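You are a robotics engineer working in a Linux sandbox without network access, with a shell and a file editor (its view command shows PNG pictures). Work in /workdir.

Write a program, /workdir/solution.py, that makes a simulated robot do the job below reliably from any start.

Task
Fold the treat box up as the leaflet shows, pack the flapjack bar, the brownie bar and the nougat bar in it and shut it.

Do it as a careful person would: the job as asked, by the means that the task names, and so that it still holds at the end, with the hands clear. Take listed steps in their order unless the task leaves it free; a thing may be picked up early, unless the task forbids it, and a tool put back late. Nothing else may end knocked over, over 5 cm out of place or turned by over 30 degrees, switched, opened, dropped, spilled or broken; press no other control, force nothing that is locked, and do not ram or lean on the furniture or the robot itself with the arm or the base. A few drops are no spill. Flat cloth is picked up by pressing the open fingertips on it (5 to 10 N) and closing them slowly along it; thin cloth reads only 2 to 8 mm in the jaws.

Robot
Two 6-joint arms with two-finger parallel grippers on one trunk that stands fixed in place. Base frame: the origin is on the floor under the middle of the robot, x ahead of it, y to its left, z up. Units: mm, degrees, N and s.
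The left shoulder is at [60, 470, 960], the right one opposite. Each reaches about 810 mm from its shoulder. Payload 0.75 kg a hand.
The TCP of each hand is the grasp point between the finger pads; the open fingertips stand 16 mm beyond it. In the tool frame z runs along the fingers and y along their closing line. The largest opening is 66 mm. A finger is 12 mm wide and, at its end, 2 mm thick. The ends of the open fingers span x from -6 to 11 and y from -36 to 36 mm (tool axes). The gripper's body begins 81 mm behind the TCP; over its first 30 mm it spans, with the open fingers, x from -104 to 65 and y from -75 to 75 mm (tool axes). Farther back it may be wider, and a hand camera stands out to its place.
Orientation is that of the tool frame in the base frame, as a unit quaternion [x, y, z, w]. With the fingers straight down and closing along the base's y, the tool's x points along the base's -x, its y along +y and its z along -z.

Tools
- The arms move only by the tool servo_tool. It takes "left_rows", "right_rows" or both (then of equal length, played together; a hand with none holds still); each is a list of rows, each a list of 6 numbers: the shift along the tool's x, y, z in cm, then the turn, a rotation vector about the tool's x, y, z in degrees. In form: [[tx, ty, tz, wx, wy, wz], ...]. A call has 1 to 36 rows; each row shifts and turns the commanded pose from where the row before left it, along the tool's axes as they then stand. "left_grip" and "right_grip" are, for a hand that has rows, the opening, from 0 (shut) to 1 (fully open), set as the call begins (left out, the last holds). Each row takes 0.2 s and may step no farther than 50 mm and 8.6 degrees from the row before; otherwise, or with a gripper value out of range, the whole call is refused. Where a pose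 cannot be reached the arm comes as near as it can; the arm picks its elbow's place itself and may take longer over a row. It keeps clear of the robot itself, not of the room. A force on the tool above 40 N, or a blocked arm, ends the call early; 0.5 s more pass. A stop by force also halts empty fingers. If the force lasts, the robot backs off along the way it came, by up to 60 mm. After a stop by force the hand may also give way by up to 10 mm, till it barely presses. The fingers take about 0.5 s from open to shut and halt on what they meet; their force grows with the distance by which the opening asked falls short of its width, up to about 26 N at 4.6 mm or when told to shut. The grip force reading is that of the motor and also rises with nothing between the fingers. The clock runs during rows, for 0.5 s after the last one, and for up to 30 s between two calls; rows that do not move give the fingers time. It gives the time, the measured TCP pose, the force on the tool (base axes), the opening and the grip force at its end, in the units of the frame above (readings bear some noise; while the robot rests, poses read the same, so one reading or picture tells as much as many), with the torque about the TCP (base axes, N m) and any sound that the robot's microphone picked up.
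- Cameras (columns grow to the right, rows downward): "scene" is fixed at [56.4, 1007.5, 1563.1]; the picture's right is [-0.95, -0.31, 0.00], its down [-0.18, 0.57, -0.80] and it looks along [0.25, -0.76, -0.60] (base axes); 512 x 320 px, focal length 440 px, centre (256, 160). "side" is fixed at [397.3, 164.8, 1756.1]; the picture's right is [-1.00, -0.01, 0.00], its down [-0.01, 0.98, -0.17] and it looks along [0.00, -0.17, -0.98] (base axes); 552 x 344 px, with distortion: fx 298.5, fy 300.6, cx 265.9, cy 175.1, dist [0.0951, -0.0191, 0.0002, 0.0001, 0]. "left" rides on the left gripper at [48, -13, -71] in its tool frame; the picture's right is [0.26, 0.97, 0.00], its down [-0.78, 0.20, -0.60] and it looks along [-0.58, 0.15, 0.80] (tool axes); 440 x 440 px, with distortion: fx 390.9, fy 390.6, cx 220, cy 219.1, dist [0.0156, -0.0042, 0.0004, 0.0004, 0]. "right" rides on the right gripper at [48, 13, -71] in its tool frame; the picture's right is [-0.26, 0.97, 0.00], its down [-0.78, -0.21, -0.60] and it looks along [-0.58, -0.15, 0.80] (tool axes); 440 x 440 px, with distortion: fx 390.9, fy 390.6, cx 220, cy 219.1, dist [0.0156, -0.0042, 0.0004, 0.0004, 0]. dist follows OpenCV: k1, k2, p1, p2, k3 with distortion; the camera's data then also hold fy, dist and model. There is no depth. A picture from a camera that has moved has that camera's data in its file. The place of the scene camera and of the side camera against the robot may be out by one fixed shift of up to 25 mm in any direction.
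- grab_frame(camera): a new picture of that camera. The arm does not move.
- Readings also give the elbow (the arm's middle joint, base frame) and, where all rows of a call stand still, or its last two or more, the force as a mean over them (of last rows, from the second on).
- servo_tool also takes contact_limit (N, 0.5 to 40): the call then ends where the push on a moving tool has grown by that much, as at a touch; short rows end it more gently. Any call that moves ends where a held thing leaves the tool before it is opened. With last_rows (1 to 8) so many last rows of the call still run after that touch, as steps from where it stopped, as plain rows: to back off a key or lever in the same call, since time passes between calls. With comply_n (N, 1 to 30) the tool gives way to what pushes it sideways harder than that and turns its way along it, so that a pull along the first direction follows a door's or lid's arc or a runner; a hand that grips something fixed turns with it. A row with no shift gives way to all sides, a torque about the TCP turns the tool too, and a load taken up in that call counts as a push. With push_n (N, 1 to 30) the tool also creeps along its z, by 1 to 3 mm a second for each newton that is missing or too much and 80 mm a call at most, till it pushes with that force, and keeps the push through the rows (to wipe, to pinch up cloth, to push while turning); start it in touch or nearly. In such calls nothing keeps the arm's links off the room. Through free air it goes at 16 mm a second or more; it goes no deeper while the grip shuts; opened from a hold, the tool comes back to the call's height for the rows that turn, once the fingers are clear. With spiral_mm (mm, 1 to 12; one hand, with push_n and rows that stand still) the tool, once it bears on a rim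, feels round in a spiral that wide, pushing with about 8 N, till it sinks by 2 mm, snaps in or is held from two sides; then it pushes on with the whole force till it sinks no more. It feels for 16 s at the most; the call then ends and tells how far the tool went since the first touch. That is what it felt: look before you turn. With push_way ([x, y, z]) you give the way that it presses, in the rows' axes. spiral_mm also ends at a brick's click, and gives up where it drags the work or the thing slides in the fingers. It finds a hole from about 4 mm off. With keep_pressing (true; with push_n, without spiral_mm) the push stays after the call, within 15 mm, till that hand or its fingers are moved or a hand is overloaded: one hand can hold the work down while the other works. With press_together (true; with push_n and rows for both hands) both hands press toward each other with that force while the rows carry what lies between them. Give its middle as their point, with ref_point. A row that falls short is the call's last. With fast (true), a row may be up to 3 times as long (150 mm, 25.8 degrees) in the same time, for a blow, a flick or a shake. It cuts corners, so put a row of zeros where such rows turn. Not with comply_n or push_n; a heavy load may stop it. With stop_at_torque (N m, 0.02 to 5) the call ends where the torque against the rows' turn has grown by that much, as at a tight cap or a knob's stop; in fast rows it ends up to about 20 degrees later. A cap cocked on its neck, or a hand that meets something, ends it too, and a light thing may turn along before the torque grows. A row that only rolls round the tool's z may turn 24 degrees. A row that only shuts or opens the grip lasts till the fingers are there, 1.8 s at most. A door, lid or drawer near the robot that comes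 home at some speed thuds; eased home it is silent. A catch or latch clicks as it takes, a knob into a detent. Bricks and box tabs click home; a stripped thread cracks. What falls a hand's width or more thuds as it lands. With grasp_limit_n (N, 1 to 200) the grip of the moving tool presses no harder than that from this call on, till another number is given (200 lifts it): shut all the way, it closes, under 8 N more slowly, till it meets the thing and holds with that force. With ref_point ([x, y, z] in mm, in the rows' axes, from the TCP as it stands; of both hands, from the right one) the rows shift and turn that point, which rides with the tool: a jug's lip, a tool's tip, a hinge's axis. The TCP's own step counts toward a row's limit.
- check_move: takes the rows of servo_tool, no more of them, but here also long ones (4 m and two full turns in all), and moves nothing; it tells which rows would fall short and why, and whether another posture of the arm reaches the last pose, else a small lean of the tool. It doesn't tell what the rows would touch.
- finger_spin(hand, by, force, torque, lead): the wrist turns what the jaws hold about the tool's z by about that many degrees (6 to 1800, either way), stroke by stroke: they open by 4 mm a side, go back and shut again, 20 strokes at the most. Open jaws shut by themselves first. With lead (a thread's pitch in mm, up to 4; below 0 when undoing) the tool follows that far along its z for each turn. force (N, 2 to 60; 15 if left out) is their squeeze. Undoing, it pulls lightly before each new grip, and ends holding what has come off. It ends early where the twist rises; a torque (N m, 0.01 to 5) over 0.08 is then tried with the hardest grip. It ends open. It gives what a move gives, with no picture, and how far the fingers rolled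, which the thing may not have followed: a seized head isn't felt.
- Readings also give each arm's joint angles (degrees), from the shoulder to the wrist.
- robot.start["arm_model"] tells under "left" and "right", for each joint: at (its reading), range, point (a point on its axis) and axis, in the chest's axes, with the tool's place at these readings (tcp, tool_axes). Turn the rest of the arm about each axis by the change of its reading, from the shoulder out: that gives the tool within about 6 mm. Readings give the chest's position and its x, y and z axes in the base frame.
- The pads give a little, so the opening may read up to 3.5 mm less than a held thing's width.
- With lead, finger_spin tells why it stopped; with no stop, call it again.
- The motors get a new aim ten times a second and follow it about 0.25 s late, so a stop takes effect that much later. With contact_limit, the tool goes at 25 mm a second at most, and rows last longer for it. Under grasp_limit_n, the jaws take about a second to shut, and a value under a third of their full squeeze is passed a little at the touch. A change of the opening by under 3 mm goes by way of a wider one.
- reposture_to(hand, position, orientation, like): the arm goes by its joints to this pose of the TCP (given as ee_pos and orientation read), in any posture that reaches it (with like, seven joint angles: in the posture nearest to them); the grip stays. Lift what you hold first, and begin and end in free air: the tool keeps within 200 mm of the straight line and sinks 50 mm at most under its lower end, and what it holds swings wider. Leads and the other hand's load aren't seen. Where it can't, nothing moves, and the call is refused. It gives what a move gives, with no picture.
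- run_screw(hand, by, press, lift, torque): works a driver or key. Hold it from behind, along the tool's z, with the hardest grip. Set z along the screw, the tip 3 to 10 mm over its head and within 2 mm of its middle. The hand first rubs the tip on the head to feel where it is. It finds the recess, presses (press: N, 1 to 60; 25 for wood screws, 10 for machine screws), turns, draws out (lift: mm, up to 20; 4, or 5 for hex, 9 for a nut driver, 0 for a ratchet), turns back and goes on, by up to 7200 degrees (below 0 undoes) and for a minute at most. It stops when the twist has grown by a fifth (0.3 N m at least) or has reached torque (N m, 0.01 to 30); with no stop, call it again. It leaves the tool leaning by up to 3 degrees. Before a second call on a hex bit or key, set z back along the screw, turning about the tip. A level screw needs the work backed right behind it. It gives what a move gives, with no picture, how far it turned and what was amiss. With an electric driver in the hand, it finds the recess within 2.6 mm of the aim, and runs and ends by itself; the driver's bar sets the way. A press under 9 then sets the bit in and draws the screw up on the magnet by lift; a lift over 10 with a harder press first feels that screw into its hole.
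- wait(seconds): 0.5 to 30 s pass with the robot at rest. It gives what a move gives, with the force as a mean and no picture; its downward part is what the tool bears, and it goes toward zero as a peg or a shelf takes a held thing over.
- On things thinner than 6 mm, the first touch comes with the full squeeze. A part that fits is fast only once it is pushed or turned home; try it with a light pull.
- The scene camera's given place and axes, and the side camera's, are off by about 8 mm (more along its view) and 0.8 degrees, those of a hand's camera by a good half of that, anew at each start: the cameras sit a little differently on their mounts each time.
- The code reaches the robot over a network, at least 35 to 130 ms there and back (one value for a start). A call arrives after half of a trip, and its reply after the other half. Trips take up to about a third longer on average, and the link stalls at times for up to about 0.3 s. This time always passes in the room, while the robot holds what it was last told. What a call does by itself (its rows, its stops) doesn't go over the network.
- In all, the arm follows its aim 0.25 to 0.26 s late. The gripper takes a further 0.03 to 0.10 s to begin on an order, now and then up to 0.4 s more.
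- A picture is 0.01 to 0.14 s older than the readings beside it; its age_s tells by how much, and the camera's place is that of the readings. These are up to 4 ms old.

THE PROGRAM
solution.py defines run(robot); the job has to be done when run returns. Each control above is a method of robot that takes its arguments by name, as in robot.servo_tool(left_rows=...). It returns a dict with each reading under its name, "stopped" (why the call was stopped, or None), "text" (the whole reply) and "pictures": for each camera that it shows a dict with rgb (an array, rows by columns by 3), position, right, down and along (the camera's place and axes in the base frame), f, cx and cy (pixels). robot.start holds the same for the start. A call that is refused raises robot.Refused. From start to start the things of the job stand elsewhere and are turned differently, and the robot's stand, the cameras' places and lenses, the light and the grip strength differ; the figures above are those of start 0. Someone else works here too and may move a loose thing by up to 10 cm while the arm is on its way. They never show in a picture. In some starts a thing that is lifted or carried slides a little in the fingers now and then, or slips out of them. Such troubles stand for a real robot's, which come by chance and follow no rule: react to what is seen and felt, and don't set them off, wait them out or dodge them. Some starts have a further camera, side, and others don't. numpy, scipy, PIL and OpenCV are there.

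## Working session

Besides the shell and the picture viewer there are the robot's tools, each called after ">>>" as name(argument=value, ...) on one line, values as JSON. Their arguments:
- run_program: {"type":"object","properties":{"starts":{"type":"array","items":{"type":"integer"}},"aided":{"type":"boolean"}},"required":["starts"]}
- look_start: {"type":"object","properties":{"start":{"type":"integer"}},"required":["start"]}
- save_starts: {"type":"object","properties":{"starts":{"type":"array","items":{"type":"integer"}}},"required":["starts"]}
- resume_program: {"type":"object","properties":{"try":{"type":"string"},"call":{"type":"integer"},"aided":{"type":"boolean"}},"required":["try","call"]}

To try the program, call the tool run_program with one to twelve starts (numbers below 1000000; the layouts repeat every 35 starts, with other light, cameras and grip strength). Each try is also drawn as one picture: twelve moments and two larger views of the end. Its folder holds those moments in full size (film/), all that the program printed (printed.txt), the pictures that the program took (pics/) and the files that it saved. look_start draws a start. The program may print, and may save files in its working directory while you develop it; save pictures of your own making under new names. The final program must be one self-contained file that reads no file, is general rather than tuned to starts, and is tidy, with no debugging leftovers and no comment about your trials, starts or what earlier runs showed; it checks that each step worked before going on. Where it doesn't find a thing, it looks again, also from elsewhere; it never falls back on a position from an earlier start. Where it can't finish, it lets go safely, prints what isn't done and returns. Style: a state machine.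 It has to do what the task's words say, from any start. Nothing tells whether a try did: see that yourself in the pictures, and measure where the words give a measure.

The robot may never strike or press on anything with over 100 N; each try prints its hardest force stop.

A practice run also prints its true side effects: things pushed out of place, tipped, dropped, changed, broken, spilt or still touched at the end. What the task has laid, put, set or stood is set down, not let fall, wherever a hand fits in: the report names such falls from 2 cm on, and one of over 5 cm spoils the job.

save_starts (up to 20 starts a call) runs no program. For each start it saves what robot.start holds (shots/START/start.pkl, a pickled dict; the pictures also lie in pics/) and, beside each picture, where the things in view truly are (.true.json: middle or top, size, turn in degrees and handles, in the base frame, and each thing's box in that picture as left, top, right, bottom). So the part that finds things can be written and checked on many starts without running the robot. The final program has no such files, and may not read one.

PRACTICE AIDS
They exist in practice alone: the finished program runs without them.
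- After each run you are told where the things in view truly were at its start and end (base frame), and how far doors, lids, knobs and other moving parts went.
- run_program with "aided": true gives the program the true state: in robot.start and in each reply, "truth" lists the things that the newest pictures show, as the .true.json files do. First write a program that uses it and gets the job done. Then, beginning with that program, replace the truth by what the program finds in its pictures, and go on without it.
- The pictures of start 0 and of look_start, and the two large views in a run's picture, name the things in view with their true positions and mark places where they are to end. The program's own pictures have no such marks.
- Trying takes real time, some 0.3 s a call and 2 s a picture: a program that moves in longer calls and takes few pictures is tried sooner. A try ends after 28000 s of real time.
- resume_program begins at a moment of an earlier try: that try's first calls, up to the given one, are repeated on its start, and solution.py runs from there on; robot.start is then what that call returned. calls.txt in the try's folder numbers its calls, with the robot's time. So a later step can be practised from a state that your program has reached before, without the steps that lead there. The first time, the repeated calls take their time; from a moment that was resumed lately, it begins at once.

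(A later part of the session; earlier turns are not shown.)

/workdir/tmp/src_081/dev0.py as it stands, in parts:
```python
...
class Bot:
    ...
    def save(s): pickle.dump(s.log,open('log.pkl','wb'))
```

```bash
cd /workdir && cat src/lid.py src/eyes.py
```

```text
from front import *

# ---------------------------------------------------------------- the back wall and the lid
# Stages of a sweep: the back wall's angle, the lid's angle, mm along the lid to the fingertip, the hand's lean.

SWEEP = [(46, 3, 138, -60), (55, 6, 135, -60), (60, 9, 95, -60), (68, 14, 55, -55), (85, 25, 55, -45),
         (90, 45, 55, -40), (90, 60, 55, -38)]
IN_TRAY = [(0, -10), (-20, -10), (0, -25)]
TUCK_SPOT = 31.0            # mm down the flap to the fingertip that pushes it in


def on_lid(wall, bend, along, flap=0.0, down=0.0):
    """Distance inward from the back crease, and height, of a point on the outer face of the lid or its flap."""
    turns = np.radians(np.cumsum([wall, bend, flap, -90]))
    lengths = np.array([48.1, along, down, CARD / 2])
    return np.array([-lengths @ np.cos(turns), lengths @ np.sin(turns) - CARD / 2])


def sweep_stages(box, gap):
    """From behind the lid that leans back, along its outer face. A lid that leans forward is met right at its crease."""
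    wall, bend = box.angles['back wall'], box.angles['lid']
    if wall + bend > 80:
        return [(*(on_lid(wall, bend, 45) - [40, 0]), -60, 50)] + [
            (*on_lid(*angles, 45), np.interp(sum(angles), (128, 150), (-60, -38)), 50) for angles in np.linspace((wall, bend), (90, 60), 6)]
    return [(*(on_lid(wall, bend, 163) + [inward, -24]), -60, gap) for inward in (-45, 0)] + [
        (*on_lid(*stage[:3]), stage[3], gap) for stage in SWEEP if stage[0] + stage[1] > wall + bend]


def lift_lid(rig, box, top=78.0):
    """Lift the lid by its flap, so that it stays off the table."""
    arm, hinge = rig.left, box.hinge('back wall')
    flap = box.hinge('lid flap') @ frame(R=rot_y(box.angles['lid flap'] - 90))
    turns = [hinge @ frame(R=rot_y(a)) @ inverse(hinge) for a in np.linspace(0, top - box.angles['back wall'], 10)]
    ways = []
    for side, tilt, lag in product((1, -1), (0, 15, -15, 30, -30), (1.2, 2.0, 2.8)):
        crease = Crease(arm, flap, 0, 0, side, (tilt, tilt))
        ways.append(((tilt / 40) ** 2 + lag, [turn @ crease.pose(0, -lag * i, 0, 14) for i, turn in enumerate(turns)]))
    poses, hold = choose_pair(rig, box, arm, ways, IN_TRAY, NOTHING)
    hold_down(rig, rig.right, hold, (0, 0, -20))
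    rig.travel(arm, poses[0] @ frame([0, 0, -35]), 36)
    rig.move(arm, poses[0], step=10)
    rig.move(arm, gap=0, still=3)
    rig.note('flap held', arm)
    if rig.work(arm, *poses, step=15):
        rig.wait(SET_TIME)
        rig.note('raised', arm)
        rig.work(arm, *poses[:4:-1], step=15)
    rig.move(arm, gap=FULL_GAP, still=2)
    rig.move(arm, arm.goal @ frame([0, 0, -50]))
    let_go(rig, rig.right)
    rig.note('back released', arm)


def raise_back(rig, box):
    arm = rig.left
    poses = easiest_run(rig, arm, box.hinge('back wall'), sweep_stages(box, 0)[:-2])
    hold_down(rig, rig.right, choose_pair(rig, box, arm, [(0, poses)], IN_TRAY, NOTHING)[1], (0, 0, -20))
    rig.travel(arm, poses[0], 0)
    if rig.move(arm, *poses, step=10):
        rig.wait(SET_TIME)
        rig.note('back up', arm)
    rig.move(arm, *poses[:2:-1], poses[0], step=15)
    let_go(rig, rig.right)
    rig.note('back left', arm)


def press_home(rig, arm, force):
    """Bear on the lid for a while. Tells whether the fingertips are down at the height of the walls."""
    if rig.move(arm, force=(0, 0, -force), still=2):
        rig.wait(SET_TIME)
    rig.note('pressed %.1f' % (apply(arm.pose, TIP + [0, np.sign(arm.pose[2, 1]) * arm.gap / 2, 0])[2] - TABLE), arm)
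    return apply(arm.pose, TIP + [0, np.sign(arm.pose[2, 1]) * arm.gap / 2, 0])[2] < TABLE + 56


def shut_lid(rig, box):
    """The left hand, astride the lid's crease, brings the lid down while the right hand tucks its flap in.

    Tells whether the lid went home.
    """
    left, right = rig.arms
    flap = min(box.angles['lid flap'], 60)
    path = [(60, angle) for angle in np.linspace(flap, 108, 5)] + [(66, 108), (72, 108), (77, 108), (81, 108)]
    astride = [(37.5, 48 + 37.5 * np.tan(np.radians(90 - bend)), -38, 50) for bend, _ in path + [(90, 0)]]
    poses = easiest_run(rig, left, box.hinge('back wall'), sweep_stages(box, FULL_GAP) + astride)
    sweep, astride = poses[:-len(astride)], poses[-len(astride):]
    spots = [on_lid(90, bend - 2, 163, angle, np.interp(bend, (66, 81), (TUCK_SPOT, 26)) - 3 * (angle == flap)) * [-1, 1]
             + [172 + 4 * (angle - flap) / (108 - flap), 2] for bend, angle in [(50, flap)] + path]
    tuck = bear_on_front(rig, box, [(8, 58), (-22, 75), (-22, spots[0][1])] + spots)
    rig.travel(left, sweep[0], sweep_stages(box, FULL_GAP)[0][-1])
    going = rig.move(left, *sweep, step=10) and rig.work(left, astride[0], gap=50, force=(0, 0, -4), step=3)
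    rig.note('astride', left)
    rig.move(right)
    rig.move(right, *tuck[:4], step=10)
    for A, B, (_, angle) in zip(astride, tuck[4:], path):
        push = box.hinge('front wall')[:3, 0] * (angle - flap) / 9
        going = going and left.lack < 16 and right.lack < 9 and rig.play({
            arm: [(blend(arm.goal, T, s), force) for s in (0.25, 0.5, 0.75, 1)] for arm, T, force in ((left, A, left.force), (right, B, push))})
        rig.note('tuck %.0f' % left.lack, right)
    going = going and left.lack < 16 and right.lack < 9
    rig.move(right, lifted(tuck[1], max(right.goal[2, 3] - tuck[1][2, 3], 0)), step=6)
    rig.note('right out', left)
    home = going and rig.move(left, astride[-1], step=2, force=(0, 0, -15), still=2) and press_home(rig, left, 25)
    rig.move(left, gap=56)
    rig.move(left, left.goal, left.goal @ frame([0, 0, -25]), frame([0, 50, 50]) @ left.goal, step=12)
    rig.move(right, lifted(right.goal, 40))
    rig.note('lid released', left)
    return home


def press_lid(rig, box):
    """Press down a lid whose flap is in. Tells whether it went home."""
    arm = rig.right
    above, down = easiest_run(rig, arm, box.hinge('front wall'), [(60, height, -25, 0) for height in (95, 46)])
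    rig.travel(arm, above, 0)
    home = rig.move(arm, down, step=5) and press_home(rig, arm, 10)
    let_go(rig, arm)
    return home
from edges import *

# ---------------------------------------------------------------- looking

ERROR_SIZES = np.array([5, 5, 2, 1, 0.5, 0.5, 2.5, 2, 2, 4, 4, 6, 0.4, 0.4, 0.4])
WORKTOP = grid_points(np.arange(270, 580, 10), np.arange(-200, 450, 10)) + [0, 0, TABLE]


def leaflet_shape(width=424.0, height=304.0, step=19.0):
    points = grid_points(np.arange(-1.5 * step, height + 2 * step, step), np.arange(-12.5, 13) * step)
    inside = (abs(points[:, 0] - height / 2) < height / 2) & (abs(points[:, 1]) < width / 2)
    points = np.where(points[:, :1] < 0, points, points @ rot_y(60))
    return points[inside], points[~inside]


def blank_and_table(box):
    return apply(box.pose, np.r_[BLANK_SHAPE[0][::3], BLANK_SHAPE[1]])


def bearing(arm, point):
    return np.degrees(np.arctan2(point[1] - arm.shoulder[1], point[0] - arm.shoulder[0]))


class Eyes:
    """The cameras: where they sit (those of the hands in the tool frame) and how they tint things."""

    def __init__(self, rig):
        self.rig, self.casts = rig, {}
        self.cameras = {name: camera_frame(data) for name, data in rig.robot.start['pictures'].items()}
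        self.fixed = [name for name in ('scene', 'side') if name in self.cameras]
        for arm in rig.arms:
            self.cameras[arm.name] = inverse(arm.pose) @ self.cameras[arm.name]

    def hand_camera(self, arm, q, errors):
        return arm.chain(q, errors)[0] @ nudged(self.cameras[arm.name], errors[9:])

    def grab(self, name, camera):
        return Picture(self.rig.robot.grab_frame(camera=name)['pictures'][name], camera, self.casts.get(name))

    def from_hand(self, arm):
        return self.grab(arm.name, self.hand_camera(arm, arm.q, arm.errors))

    def from_scene(self):
        return self.grab('scene', self.cameras['scene'])

    def from_afar(self):
        return [self.grab(name, self.cameras[name]) for name in self.fixed]

    def viewpoints(self, arm, target, distance):
        """Poses in which a hand's camera looks down at a target, each with its line of sight."""
        mount = self.cameras[arm.name]
        for swing, lean, roll in product((-40, -20, 0, 20, 40), (5, 20, 33, 45), range(-135, 181, 45)):
            R = leaning(bearing(arm, target) + swing, lean, roll)
            sight = R @ mount[:3, :3] @ unit([0, -0.12, 1])
            if sight[2] < -0.62:
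                yield frame(target - distance * sight - R @ mount[:3, 3], R), sight

    def look_at(self, arm, target, distance=370.0, slant=0.0):
        """A picture from a hand over the target, with so much slant of the line of sight away from the robot."""
        ways = [(8 * (sight[0] - slant) ** 2 + 2 * sight[1] ** 2, [T]) for T, sight in self.viewpoints(arm, target, distance)]
        T, = self.rig.easiest(arm, ways, as_balls(self.rig.box.raised_points(), 30))
        self.rig.park(self.rig.other(arm))
        self.rig.travel(arm, T, FULL_GAP)
        return self.from_hand(arm)

    def find_blank(self, box):
        """Find the flat blank with the fixed cameras."""
        pictures = self.from_afar()
        for name, picture in zip(self.fixed, pictures):
            self.learn_cast(name, [picture], WORKTOP)
        box.place, match = max((search(pictures, 'card', BLANK_SHAPE, [420, 60, turn], (200, 320, 90), (20, 20, 10))
                                for turn in (0, 180)), key=lambda found: found[1])
        return match > 0.4

    def place_fixed_cameras(self, box):
        """Set the fixed cameras right by the flat blank, and find the leaflet. Gives their pictures."""
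        pictures = self.from_afar()
        for name, picture in zip(self.fixed, pictures):
            if place_camera(picture, box, True) is not None:
                self.cameras[name] = picture.camera
                self.learn_cast(name, [picture], blank_and_table(box))
            picture.camera = self.cameras[name]
            self.rig.note('%s %s' % (name, getattr(picture, 'report', None)))
        place, _ = search(pictures, 'paper', leaflet_shape(), [650, 100, 0], (120, 255, 40), (15, 15, 8))
        self.rig.leaflet = apply(on_table(place), leaflet_shape()[0])
        return pictures

    def varied_views(self, arm, box, count):
        """Joint angles for views of the blank in postures that differ as much as they can."""
        poses = [T for along, distance in ((-60, 300), (40, 400), (190, 300))
                 for T, _ in self.viewpoints(arm, apply(box.pose, [0, along, 0]), distance)]
        poses = [T for T in poses if apply(T, TIP)[2] > TABLE + 110 and self.rig.strain(arm, [T], as_balls(self.rig.leaflet, 45)) < 0.1]
        if len(poses) < count:
            raise Trouble('the %s hand cannot get a view of the blank' % arm.name)
        joints = np.array([arm.joints_for(T) for T in poses]) * [3, 2, 1.5, 1, 1.5, 0.5]
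        chosen = [cdist(joints, [joints.mean(0)]).argmin()]
        while len(chosen) < count:
            chosen.append(cdist(joints, joints[chosen]).min(1).argmax())
        return [arm.joints_for(poses[i]) for i in sorted(chosen, key=lambda i: joints[i, 5])]

    def calibrate(self, box):
        """Learn the arms' errors and the blank's true place from views of the blank. Tells whether the views agree."""
        views = []
        for arm in self.rig.arms:
            for q in self.varied_views(arm, box, 10):
                self.rig.travel(arm, arm.chain(q)[0], FULL_GAP)
                self.rig.wait(0.5)
                views.append((arm, arm.q, self.from_hand(arm)))
            self.rig.park(arm)
        return self.fit_views(box, views)

    def fit_views(self, box, views):
        first, on_hand = box.place.copy(), []
        for arm in self.rig.arms:
            self.learn_cast(arm.name, [picture for by, _, picture in views if by is arm], blank_and_table(box))
        for arm, q, picture in views[::2]:
            picture.camera = self.cameras[arm.name]
            weight = place_on_hand(picture)
            if weight is not None:
                on_hand.append((arm, None, picture.camera, whitening(weight, 1.0, 1.0)))
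        for turn in range(3):
            sightings = []
            for arm, q, picture in views:
                picture.camera = self.hand_camera(arm, q, arm.errors)
                weight = place_camera(picture, box, turn == 0)
                if weight is not None:
                    sightings.append((arm, q, inverse(box.pose) @ picture.camera, whitening(weight, 0.4, 0.08)))
            for noise in (60, 15, 3)[turn:]:
                misses = self.adjust(box, first, sightings + on_hand, noise)
        for arm in self.rig.arms:
            self.learn_cast(arm.name, [picture for by, _, picture in views if by is arm], blank_and_table(box))
        self.rig.note('misses %s' % np.round(misses, 1))
        return all(sum(miss < 9 and by is arm for miss, (by, *_) in zip(misses, sightings)) >= 7 for arm in self.rig.arms)

    def learn_cast(self, name, pictures, points):
        self.casts[name] = cast_of(pictures, points) or self.casts.get(name)
        for picture in pictures:
            picture.sort_colours(self.casts[name])

    def adjust(self, box, first, sightings, noise):
        """Fit the errors and the blank's place to where the cameras were sighted. Gives how ill each sighting fits."""
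        arms = self.rig.arms

        def misses(change):
            errors = {arm: arm.errors + part for arm, part in zip(arms, change[:30].reshape(2, 15))}
            place, rows = box.place + change[30:], []
            for arm, q, seen, weight in sightings:
                miss = inverse(seen) @ (nudged(self.cameras[arm.name], errors[arm][9:]) if q is None else
                                        inverse(on_table(place, CARD / 2)) @ self.hand_camera(arm, q, errors[arm]))
                rows.append(weight @ np.r_[miss[:3, 3], np.degrees(miss[[2, 0, 1], [1, 2, 0]])])
            return np.concatenate(rows + [errors[arm] / ERROR_SIZES for arm in arms] + [(place - first) / [25, 25, 2]])

        change, _, left = refine(misses, 33, np.full(33, 1000.0), noise)
        box.place = box.place + change[30:]
        for arm, part in zip(arms, change[:30].reshape(2, 15)):
            arm.errors = arm.errors + part
            arm.goal = arm.chain(arm.goal_q)[0]
        return np.linalg.norm(left[:6 * len(sightings)].reshape(-1, 6), axis=1)


def whitening(weight, shift, turn):
    """What scales a camera's miss to its usual size, given the weight of the evidence and a least doubt."""
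    return np.linalg.inv(np.linalg.cholesky(np.linalg.inv(weight + 0.01 * np.eye(6)) + np.diag(np.repeat([shift, turn], 3) ** 2)))
```

```bash
cd /workdir && cat src/picture.py src/boxmodel.py; ls runs/081_start111/pics | tail -50
```

```text
from rig import *

# ---------------------------------------------------------------- pictures

WRAPPERS = ('orange', 'purple', 'blue')


def camera_frame(data):
    axes = np.array([data['right'], data['down'], data['along']], float).T
    return frame(data['position'], Rot.from_matrix(axes).as_matrix())


def nudged(T, change):
    return T @ frame(change[:3], rot_vec(change[3:6]))


def on_table(place, height=0.0):
    return frame([place[0], place[1], TABLE + height], rot_z(place[2]))


class Picture:
    """A camera's picture, sorted into the colours of the things in the job."""

    def __init__(self, data, camera, cast=None):
        self.data, self.camera = data, camera
        self.focal = np.array([data['f'], data.get('fy', data['f'])])
        self.centre = np.array([data['cx'], data['cy']]) - 0.5
        self.dist = np.zeros(5) if data.get('dist') is None else np.asarray(data['dist'])
        red, green, blue = cv2.split(cv2.GaussianBlur(np.asarray(data['rgb'], np.float32), (0, 0), 1.0) + 6)
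        self.light = np.log((red + green + blue) / 3)
        self.warmth = (red - blue) / (red + blue + 8)
        self.tints = np.log(red / green), np.log(green / blue)
        self.dark, self.black = [self.light < np.percentile(self.light, 90) - by for by in (0.75, 1.1)]
        self.sort_colours(cast)

    def sort_colours(self, cast):
        bare, card = ((-0.03, 0.02), (0.2, 0.36)) if cast is None else cast
        a, b = [(self.tints[i] - bare[i]) / (card[i] - bare[i]) * usual for i, usual in enumerate((0.24, 0.35))]
        hue, depth = np.degrees(np.arctan2(b, a)), np.hypot(a, b)
        ruddy = a > 0.25 + 0.38 * b + 0.07 * self.dark
        self.colours = {'orange': (hue > 20) & (hue < 65) & ruddy, 'purple': (hue > -80) & (hue < -35) & (depth > 0.22),
                        'blue': (hue > -165) & (hue < -115) & (depth > 0.2), 'pink': (abs(hue) < 22) & (depth > 0.15) & ~self.dark,
                        'card': (hue > 42) & (hue < 72) & (depth > 0.22) & ~ruddy & ~self.black,
                        'paper': (0.6 * a + 0.8 * b > 0.028) & (a > -0.03) & ~self.dark, 'table': (depth < 0.1) & ~self.dark}
        self.hidden = cv2.dilate(np.uint8(self.black | (self.dark & (depth < 0.1)) | self.colours['orange']), np.ones((5, 5)))

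    def project(self, points, camera=None):
        local = apply(inverse(self.camera if camera is None else camera), points)
        x, y = np.moveaxis(local[..., :2] / np.maximum(local[..., 2:], 1.0), -1, 0)
        k1, k2, p1, p2, k3 = self.dist
        r2 = np.minimum(x * x + y * y, 2)
        scale = 1 + r2 * (k1 + r2 * (k2 + r2 * k3))
        return np.stack([x * (scale + 2 * p1 * y + 2 * p2 * x) + p2 * r2,
                         y * (scale + 2 * p2 * x + 2 * p1 * y) + p1 * r2], -1) * self.focal + self.centre

    def scale_at(self, point):
        """Pixels to the millimetre."""
        return self.focal[0] / np.linalg.norm(self.camera[:3, 3] - point)

    def at(self, image, points):
        """The values of an image where some points show; 0 outside the picture."""
        column, row = np.moveaxis(np.rint(self.project(points)), -1, 0)
        inside = (row >= 0) & (row < image.shape[0]) & (column >= 0) & (column < image.shape[1])
        return image[(row * inside).astype(int), (column * inside).astype(int)] * inside

    def area_of(self, corners):
        """The pixels in which a convex body shows."""
        outline = cv2.convexHull(np.int32(16 * np.clip(self.project(corners), -2000, 2000)))
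        return cv2.fillConvexPoly(np.zeros(self.light.shape, np.uint8), outline, 1, shift=4) > 0

    def vote(self, colour):
        """1 where the colour shows, -1 where another does, and about 0 where an arm may be in the way."""
        shown = np.uint8(self.colours[colour])
        if colour in WRAPPERS:
            for patch in cv2.findContours(cv2.medianBlur(shown, 3), cv2.RETR_EXTERNAL, cv2.CHAIN_APPROX_SIMPLE)[0]:
                cv2.fillConvexPoly(shown, cv2.convexHull(patch), 1)
        return cv2.blur(np.where(shown, 1, np.where(self.dark, -0.1, -1)).astype(np.float32), (3, 3))

    def tints_at(self, points):
        return np.transpose([self.at(tint, points[self.at(~self.dark, points)]) for tint in self.tints])

    def trace(self, kind, points, along, outward, reach):
        """Look across edges for what the picture shows of them: pixels, directions across and strengths (-1: hidden)."""
        middle = self.project(points)
        across = (self.project(points + along) - middle) @ [[0, -1], [1, 0]]
        across *= (np.sign(np.sum(across * (self.project(points + outward) - middle), 1))
                   / (np.linalg.norm(across, axis=1) + 1e-9))[:, None]
        offsets = np.arange(-reach - 7, reach + 7.1, 0.5)
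        where = (middle[:, None] + offsets[:, None] * across[:, None]).transpose(2, 0, 1)[::-1]
        profile = map_coordinates(self.warmth if kind == 'outline' else self.light, where, order=1, cval=np.nan)
        if kind == 'crease':
            strength = gaussian_filter1d(profile - profile[:, [len(offsets) // 2]], 4, order=2) / 0.0004
        else:
            slope = gaussian_filter1d(np.log(np.exp(profile) + 55) if kind == 'finger' else profile, 2, order=1)
            strength = {'outline': -slope / 0.008, 'shade': abs(slope) / 0.008, 'finger': slope / 0.02}[kind]
        in_sight = (map_coordinates(self.hidden, where, order=0, cval=1) == 0)[:, 14:-14] | (kind == 'finger')
        strength, offsets = np.nan_to_num(strength[:, 14:-14]) * in_sight, offsets[14:-14]
        peaks = (strength[:, 1:-1] >= strength[:, :-2]) & (strength[:, 1:-1] > strength[:, 2:]) & (strength[:, :-2] * strength[:, 2:] > 0)
        best = np.argmax(peaks * strength[:, 1:-1] / (1 + (offsets[1:-1] / reach) ** 2), 1)
        rows = np.arange(len(best))
        before, peak, after = [strength[rows, best + i] for i in range(3)]
        found = offsets[best + 1] + 0.25 * peaks[rows, best] * (before - after) / np.minimum(before - 2 * peak + after, -1e-9)
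        return middle + found[:, None] * across, across, np.where(in_sight.all(1) | (peak > 1), peak * peaks[rows, best], -1)


def cast_of(pictures, points):
    """The tints of bare table and of card, judged at points of which a good share shows either."""
    tints = np.concatenate([picture.tints_at(points) for picture in pictures])
    if len(tints) < 50:
        return None
    bands = np.array_split(tints[tints.sum(1).argsort()], 10)
    bare, card = np.median(bands[1], 0), np.median(bands[-2], 0)
    return (bare, card) if (card - bare).min() > 0.08 else None


def search(pictures, colour, shape, middle, spans, steps):
    """The place (x, y, turn) at which a shape (points on it, points around it) best matches a colour, and the match."""
    points = np.concatenate(shape)
    weights = np.repeat([1, -1], [len(part) for part in shape]) / len(points)
    votes, spans, steps = [picture.vote(colour) for picture in pictures], np.array(spans, float), np.array(steps, float)
    for _ in range(3):
        xs, ys, turns = [m + np.arange(-span, span + 1e-6, step) for m, span, step in zip(middle, spans, steps)]
        spots = grid_points(xs, ys) + [0, 0, TABLE]
        scores = np.array([np.mean([picture.at(vote, spots[:, None] + points @ rot_z(turn).T) @ weights
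                                    for picture, vote in zip(pictures, votes)], 0) for turn in turns])
        turn, spot = np.unravel_index(scores.argmax(), scores.shape)
        middle, spans, steps = np.r_[spots[spot, :2], turns[turn]], steps * 4 / 3, steps / 3
    return middle, scores.max()


def climb(merit, place):
    """The place (x, y, turn) near the one given that has the most merit."""
    best = merit(place)
    for step in (6, 2, 0.7):
        for _ in range(20):
            value, near = max(((merit(place + by), place + by) for by in product((-step, 0, step), repeat=3)), key=lambda pair: pair[0])
            if value <= best:
                break
            best, place = value, near
    return place


def grid_points(xs, ys):
    return np.array(list(product(xs, ys, [0.0])))


def refine(misses, count, doubts, noise):
    """The change of some values that makes the misses (pixels) least, the weight of that evidence, and the misses left."""
    start = misses(np.zeros(count))
    slopes = np.array([(misses(step * 0.01) - start) / 0.01 for step in np.eye(count)]).T
    change = np.zeros(count)
    for _ in range(6):
        weighted = slopes.T / (noise ** 2 + (start + slopes @ change) ** 2)
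        change = -np.linalg.solve(weighted @ slopes + np.diag(np.asarray(doubts, float) ** -2), weighted @ start)
    return change, weighted @ slopes, start + slopes @ change
from motion import *

# ---------------------------------------------------------------- the box
# Box frame: origin in the middle of the base's card, x toward the right side, y toward the lid.

CARD = 3.0


def mirrored(outline):
    return [(-x, y) for x, y in outline[::-1]]


def both_halves(half):
    return half + mirrored(half)


def box_panels():
    """For each panel of the flat blank: its parent, its hinge (x toward the parent) and its outline."""
    panels = {'base': (None, (0, 0), 0, both_halves([(96.5, -86.6), (96.5, 86.6)])),
              'front wall': ('base', (0, -86.6), 90, both_halves([(98, -134.6), (98, -86.6)])),
              'wall top': ('front wall', (0, -134.6), 90, both_halves([(93.7, -141.4), (93.7, -134.6)])),
              'inner wall': ('wall top', (0, -141.4), 90, both_halves(
                  [(35.3, -187.5), (37, -190.5), (69, -190.5), (70.7, -187.5), (90.7, -187.5), (93.3, -141.4)])),
              'back wall': ('base', (0, 86.6), -90, both_halves([(96.5, 86.6), (96.5, 134.7)])),
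              'lid': ('back wall', (0, 134.7), -90, both_halves([(91.9, 134.7), (91.9, 297.7)])),
              'lid flap': ('lid', (0, 297.7), -90, both_halves([(88, 297.7), (77, 337.5)]))}
    for hand, s in (('right', 1), ('left', -1)):
        for name, parent, (x, y), heading, outline in (
                ('side', 'base', (96.5, 0), 90 + 90 * s, [(96.5, -84), (144.7, -84), (144.7, 84), (96.5, 84)]),
                ('front ear', hand + ' side', (121.2, -83.2), 90,
                 [(99.7, -143.2), (132.7, -143.2), (142.7, -123.2), (142.7, -83.2), (99.7, -83.2)]),
                ('back ear', hand + ' side', (121.2, 83.2), -90,
                 [(99.7, 83.2), (142.7, 83.2), (142.7, 118.3), (132.7, 138.3), (99.7, 138.3)]),
                ('lid wing', 'lid', (91.9, 230), 90 + 90 * s,
                 [(91.9, 141), (98.5, 142.5), (110, 149.5), (122, 166), (132, 186), (132, 275), (91.9, 291)])):
            panels[hand + ' ' + name] = (parent, (s * x, y), heading, outline if s > 0 else mirrored(outline))
    return {name: Panel(parent, frame([*hinge, 0], rot_z(heading)), np.c_[np.array(outline, float), np.zeros(len(outline))])
            for name, (parent, hinge, heading, outline) in panels.items()}


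Panel = namedtuple('Panel', 'parent hinge outline')
PANELS = box_panels()
CREASES = list(PANELS)[1:]
FRONT = ('front wall', 'wall top', 'inner wall')


def panel_frames(pose, angles):
    """For each panel, the frame that takes its flat outline to where it is."""
    frames = {'base': pose}
    for name in CREASES:
        parent, hinge, _ = PANELS[name]
        frames[name] = frames[parent] @ hinge @ frame(R=rot_y(angles[name])) @ inverse(hinge)
    return frames


def carried_by(name):
    return [name] + [panel for child in CREASES if PANELS[child].parent == name for panel in carried_by(child)]


def panel_length(name):
    return -apply(inverse(PANELS[name].hinge), PANELS[name].outline)[:, 0].min()


def spread_points(outline, step=15.0):
    """Points along an outline and along smaller copies of it."""
    rings = [outline.mean(0) + share * (outline - outline.mean(0)) for share in (1, 0.66, 0.33)]
    return np.concatenate([np.linspace(a, b, int(np.linalg.norm(b - a) / step) + 1, endpoint=False)
                           for ring in rings for a, b in zip(ring, np.roll(ring, -1, 0))])


PANEL_POINTS = {name: spread_points(panel.outline) for name, panel in PANELS.items()}


class Box:
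    """Where the box is thought to lie and how far each crease is folded."""

    def __init__(self):
        self.place = np.zeros(3)        # x, y and turn
        self.angles = dict.fromkeys(CREASES, 0.0)

    def but(self, place, angles=()):
        other = Box()
        other.place, other.angles = np.array(place, float), {**self.angles, **dict(angles)}
        return other

    @property
    def pose(self):
        return frame([self.place[0], self.place[1], TABLE + CARD / 2], rot_z(self.place[2]))

    def hinge(self, name):
        return panel_frames(self.pose, self.angles)[PANELS[name].parent] @ PANELS[name].hinge

    def height_of(self, name, y):
        """How far a point on the blank's middle line is off the table."""
        return apply(panel_frames(np.eye(4), self.angles)[name], [0, y, 0])[2]

    def raised_points(self):
        """Points on the panels that are off the table."""
        frames = panel_frames(self.pose, self.angles)
        points = np.concatenate([apply(frames[name], PANEL_POINTS[name]) for name in PANELS])
        return points[points[:, 2] > TABLE + 12]
884_scene.json
884_scene.png
888_right.json
888_right.png
889_scene.json
889_scene.png
892_right.json
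892_right.png
894_right.json
894_right.png
896_right.json
896_right.png
907_right.json
907_right.png
910_right.json
910_right.png
911_scene.json
911_scene.png
916_left.json
916_left.png
917_scene.json
917_scene.png
921_right.json
921_right.png
922_scene.json
922_scene.png
943_right.json
943_right.png
944_scene.json
944_scene.png
949_left.json
949_left.png
950_scene.json
950_scene.png
954_right.json
954_right.png
955_scene.json
955_scene.png
984_right.json
984_right.png
985_scene.json
985_scene.png
990_left.json
990_left.png
991_scene.json
991_scene.png
995_right.json
995_right.png
996_scene.json
996_scene.png
```

```bash
cd /workdir && cat src/edges.py; python3 -c "
from PIL import Image
import glob
d='runs/081_start111/pics/'
names=['883_right','910_right','916_left','921_right','943_right','949_left','954_right','984_right','990_left']
import os
print(sorted(os.listdir(d))[-120:-50:2])
W=Image.new('RGB',(1320,1320))
for i,n in enumerate(names):
    try:
        W.paste(Image.open(d+n+'.png'),(440*(i%3),440*(i//3)))
    except Exception as e: print(e)
W.save('tmp/v111.png')
"
```

```text
from picture import *

# ---------------------------------------------------------------- the box in pictures

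def blank_map():
    """The number (from 1) of the panel at each square millimetre of the flat blank."""
    numbers = np.zeros((1000, 1000), np.uint8)
    for number, panel in enumerate(PANELS.values()):
        cv2.fillPoly(numbers, [np.int32(np.rint(panel.outline[:, :2] + 500))], number + 1)
    return numbers


def panel_at(points):
    column, row = np.moveaxis(np.clip(np.rint(points[..., :2] + 500), 0, 999).astype(int), -1, 0)
    return BLANK_MAP[row, column]


def blank_edges(step=5.0):
    """Rows of: panel, whether on its crease, a point on its edge, the direction along it and the direction out."""
    rows = []
    for number, (name, panel) in enumerate(PANELS.items()):
        children = [i + 1 for i, other in enumerate(PANELS.values()) if other.parent == name]
        for a, b in zip(panel.outline, np.roll(panel.outline, -1, 0)):
            along, count = unit(b - a), int(np.linalg.norm(b - a) / step)
            outward = np.cross(along, [0, 0, 1])
            for point in np.linspace(a, b, 2 * count + 1)[1::2]:
                if panel_at(point + 2 * outward) not in children:
                    on_crease = panel.parent is not None and abs(apply(inverse(panel.hinge), point)[0]) < 0.1
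                    rows.append([number, on_crease, *point, *along, *outward])
    return np.array(rows)


BLANK_MAP = blank_map()
BLANK_EDGES = blank_edges()
NEAR_BLANK = grid_points(np.arange(-420, 420, 20.0), np.arange(-420, 480, 20.0)) @ rot_z(20)


def shape_of(inside):
    """Of the points near the blank, those inside a figure and those just around it."""
    return NEAR_BLANK[inside], NEAR_BLANK[~inside & (cdist(NEAR_BLANK, NEAR_BLANK[inside]).min(1) < 30)]


BLANK_SHAPE = shape_of(panel_at(NEAR_BLANK) > 0)


def hits_card(frames, eye, points, within=np.inf):
    """Whether the lines of sight to some points meet the card, up to so many times their length."""
    hit = np.zeros(len(points), bool)
    for number, T in enumerate(frames):
        start, ways = apply(inverse(T), eye), (points - eye) @ T[:3, :3]
        share = -start[2] / (ways[:, 2] + 1e-9)
        hit |= (share > 0) & (share < within) & (panel_at(start + share[:, None] * ways) == number + 1)
    return hit


def frames_of(box):
    return np.array(list(panel_frames(box.pose, box.angles).values()))


def trace_box(picture, box, reach, kinds, panels=PANELS):
    """The box's edges as found near where they should show: panel, point on it, pixel, direction across, strength, kind."""
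    frames, eye = frames_of(box), picture.camera[:3, 3]
    edges = BLANK_EDGES[np.array([name in panels for name in PANELS])[BLANK_EDGES[:, 0].astype(int)]]
    panel, on_crease = edges[:, 0].astype(int), edges[:, 1] > 0
    turns = frames[panel, :3, :3]
    points, along, outward = [np.einsum('nij,nj->ni', turns, edges[:, i:i + 3]) for i in (2, 5, 8)]
    points += frames[panel, :3, 3]
    sight, normal = points - eye, turns[:, :, 2]
    far = np.linalg.norm(sight, axis=1)
    aside = np.cross(along, sight)
    aside *= (np.sign(np.sum(aside * outward, 1)) / np.linalg.norm(aside, axis=1))[:, None]
    clear = ~hits_card(frames, eye, points + aside * (3 + 3 * far / picture.focal[0])[:, None])
    flat = np.array([name in WIDE_CREASES and abs(box.angles[name]) < 4 for name in PANELS])[panel]
    folded = np.array([name in CREASES and abs(box.angles[name]) > 25 for name in PANELS])[panel]
    facing = np.where(on_crease, -np.sum(normal * sight, 1), np.sum(normal * aside, 1))
    offset = CARD / 2 * np.where((on_crease & clear)[:, None], aside, normal * np.sign(facing)[:, None])
    seen = ~hits_card(frames, eye, points + offset, 1 - 6 / far)
    sorts = {'outline': clear, 'crease': on_crease & flat & ~clear,
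             'shade': ~clear & np.where(on_crease, folded, points[:, 2] > TABLE + 10)}
    found = []
    for kind in kinds:
        use = np.flatnonzero(seen & sorts[kind])
        pixels, across, strength = picture.trace(kind, (points + offset)[use], along[use], aside[use], reach)
        local = edges[use, 2:5] + np.einsum('nji,nj->ni', turns[use], offset[use])
        found.append(np.c_[panel[use], local, pixels, across, strength, np.full(len(use), kind == 'shade')][strength >= 0])
    return np.concatenate(found)


WIDE_CREASES = [name for name in CREASES if name not in FRONT]


def edge_misses(picture, camera, frames, found):
    T = frames[found[:, 0].astype(int)]
    points = np.einsum('nij,nj->ni', T[:, :3, :3], found[:, 1:4]) + T[:, :3, 3]
    return np.sum((picture.project(points, camera) - found[:, 4:6]) * found[:, 6:8], 1)


def place_camera(picture, box, roughly_known):
    """Put a picture's camera where the flat blank shows it to be. Gives the weight of that evidence, or None."""
    if roughly_known:
        seeming, _ = search([picture], 'card', BLANK_SHAPE, box.place, (60, 60, 9), (12, 12, 3))
        picture.camera = box.pose @ inverse(on_table(seeming, CARD / 2)) @ picture.camera
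    frames, scale = frames_of(box), picture.scale_at(box.pose[:3, 3])
    for reach in np.maximum(np.array([16, 10] * roughly_known + [7, 4, 4]) * min(scale, 1.1), 2.5):
        found = trace_box(picture, box, reach, ['outline'] + ['crease'] * bool(reach < 8 and scale > 0.7))
        found = found[found[:, 8] > 1]
        if len(found) < 50:
            return None
        change, weight, left = refine(lambda x: edge_misses(picture, nudged(picture.camera, x), frames, found),
                                      6, [10, 10, 10, 2, 2, 2], reach / 5)
        picture.camera = nudged(picture.camera, change)
    picture.report = (len(found), np.median(np.abs(left)))
    return weight if np.median(np.abs(left)) < 0.6 else None


def agreement(pictures, box, panels=PANELS):
    """How many points of the box's edges show where they should, and how many should."""
    frames, shown, due = frames_of(box), 0.0, 1e-6
    for picture in pictures:
        found = trace_box(picture, box, 4, ('outline', 'shade'), panels)
        worth = np.where(found[:, 9] > 0, 0.5, 1)
        shown += worth @ ((found[:, 8] > 1) * np.exp(-(edge_misses(picture, picture.camera, frames, found) / 2.5) ** 2))
        due += worth.sum()
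    return shown, due


def covering(picture, vote, box):
    """By how many square centimetres card outweighs other things where the box should show."""
    area = np.zeros(vote.shape, np.uint8)
    for T, panel in zip(frames_of(box), PANELS.values()):
        cv2.fillPoly(area, [np.int32(16 * np.clip(picture.project(apply(T, panel.outline)), -2000, 2000))], 1, shift=4)
    return vote[area > 0].sum() / (10 * picture.scale_at(box.pose[:3, 3])) ** 2


def fit_box(pictures, box, doubts, reaches):
    """Refine the box's place, and the angles that are in doubt, by its edges."""
    def changed(change):
        return box.but(box.place + change[:3], {name: box.angles[name] + by for name, by in zip(doubts, change[3:])})

    def misses(change):
        frames = frames_of(changed(change))
        return np.concatenate([edge_misses(picture, picture.camera, frames, rows) * (rows[:, 8] > 1) / (1 + rows[:, 9])
                               for picture, rows in zip(pictures, found)])

    scales = [picture.scale_at(box.pose[:3, 3]) for picture in pictures]
    for reach in reaches:
        found = [trace_box(picture, box, max(reach * scale, 2.5), ['outline'] + ['shade', 'crease'][:(reach < 7) * (1 + (scale > 0.7))])
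                 for picture, scale in zip(pictures, scales)]
        box = changed(refine(misses, 3 + len(doubts), [10, 10, 3, *doubts.values()], reach / 5)[0])
    return box


def track_box(pictures, box, loose, spans=(48, 48, 9)):
    """The box as the pictures show it: a little elsewhere, and each loose group of panels at one of some angles."""
    shadow = hits_card(frames_of(box), pictures[0].camera[:3, 3], apply(box.pose, NEAR_BLANK))
    place, _ = search(pictures[:1], 'card', shape_of(shadow), box.place, spans, (12, 12, 3))
    box = max((fit_box(pictures, guess, {}, (12, 8, 5)) for guess in (box, box.but(place))), key=lambda b: agreement(pictures, b)[0])
    views = [(picture, picture.vote('card')) for picture in pictures]
    for group in loose:
        box = max((box.but(box.place, dict(zip(group, angles))) for angles in product(*group.values())),
                  key=lambda b: np.dot(agreement(pictures, b), (1, -0.3)) + 0.7 * sum(covering(*view, b) for view in views))
    doubts = {name: 1.0 for name in CREASES if box.angles[name] > 10}
    return fit_box(pictures, box, {**doubts, **{name: 8.0 for group in loose for name in group}}, (5, 4, 3))


def fingertip_edges():
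    """Points on the open fingers' outline, with the directions along and out of it (tool frame)."""
    rows = []
    for s in (1, -1):
        rows += [[x, s * 33, 16, 1, 0, 0, 0, -s, 1] for x in np.linspace(0.6, 6.4, 8)]
        for corner, along, outward, length in (([-1.3, s * 33, 16], [-0.352, s * 0.096, -1], [-1, -s, 0], 24),
                                               ([8.4, s * 35.5, 16], [0.212, s * 0.409, -1], [1, 0, 0], 12)):
            rows += [[*(corner + back * np.array(along)), *along, *outward] for back in np.linspace(2, length, 10)]
    return np.split(np.array(rows), 3, axis=1)


def place_on_hand(picture):
    """Put a picture's camera where the open fingers show it to be on the hand. Gives the weight of that evidence."""
    points, along, outward = fingertip_edges()
    for reach in (60, 40, 25, 15, 8, 4, 3):
        pixels, across, strength = picture.trace('finger', points, along, outward, reach)
        change, weight, left = refine(lambda x: np.sum((picture.project(points, nudged(picture.camera, x)) - pixels) * across, 1)
                                      * (strength > 1), 6, [4, 4, 4, *[0.05 if reach > 10 else 0.2] * 3], reach / 4)
        picture.camera = nudged(picture.camera, change)
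    picture.report = np.mean((strength > 1) & (np.abs(left) < 0.7))
    return weight if np.mean((strength > 1) & (np.abs(left) < 0.7)) > 0.7 else None
['685_left.json', '686_scene.json', '714_left.json', '715_scene.json', '734_left.json', '735_scene.json', '754_left.json', '755_scene.json', '771_left.json', '772_scene.json', '791_right.json', '792_scene.json', '797_left.json', '798_scene.json', '812_right.json', '813_scene.json', '817_left.json', '818_scene.json', '822_right.json', '823_scene.json', '826_right.json', '828_right.json', '841_right.json', '843_right.json', '844_scene.json', '849_left.json', '850_scene.json', '854_right.json', '855_scene.json', '858_right.json', '860_right.json', '874_right.json', '877_right.json', '878_scene.json', '883_left.json']
[Errno 2] No such file or directory: 'runs/081_start111/pics/883_right.png'
```

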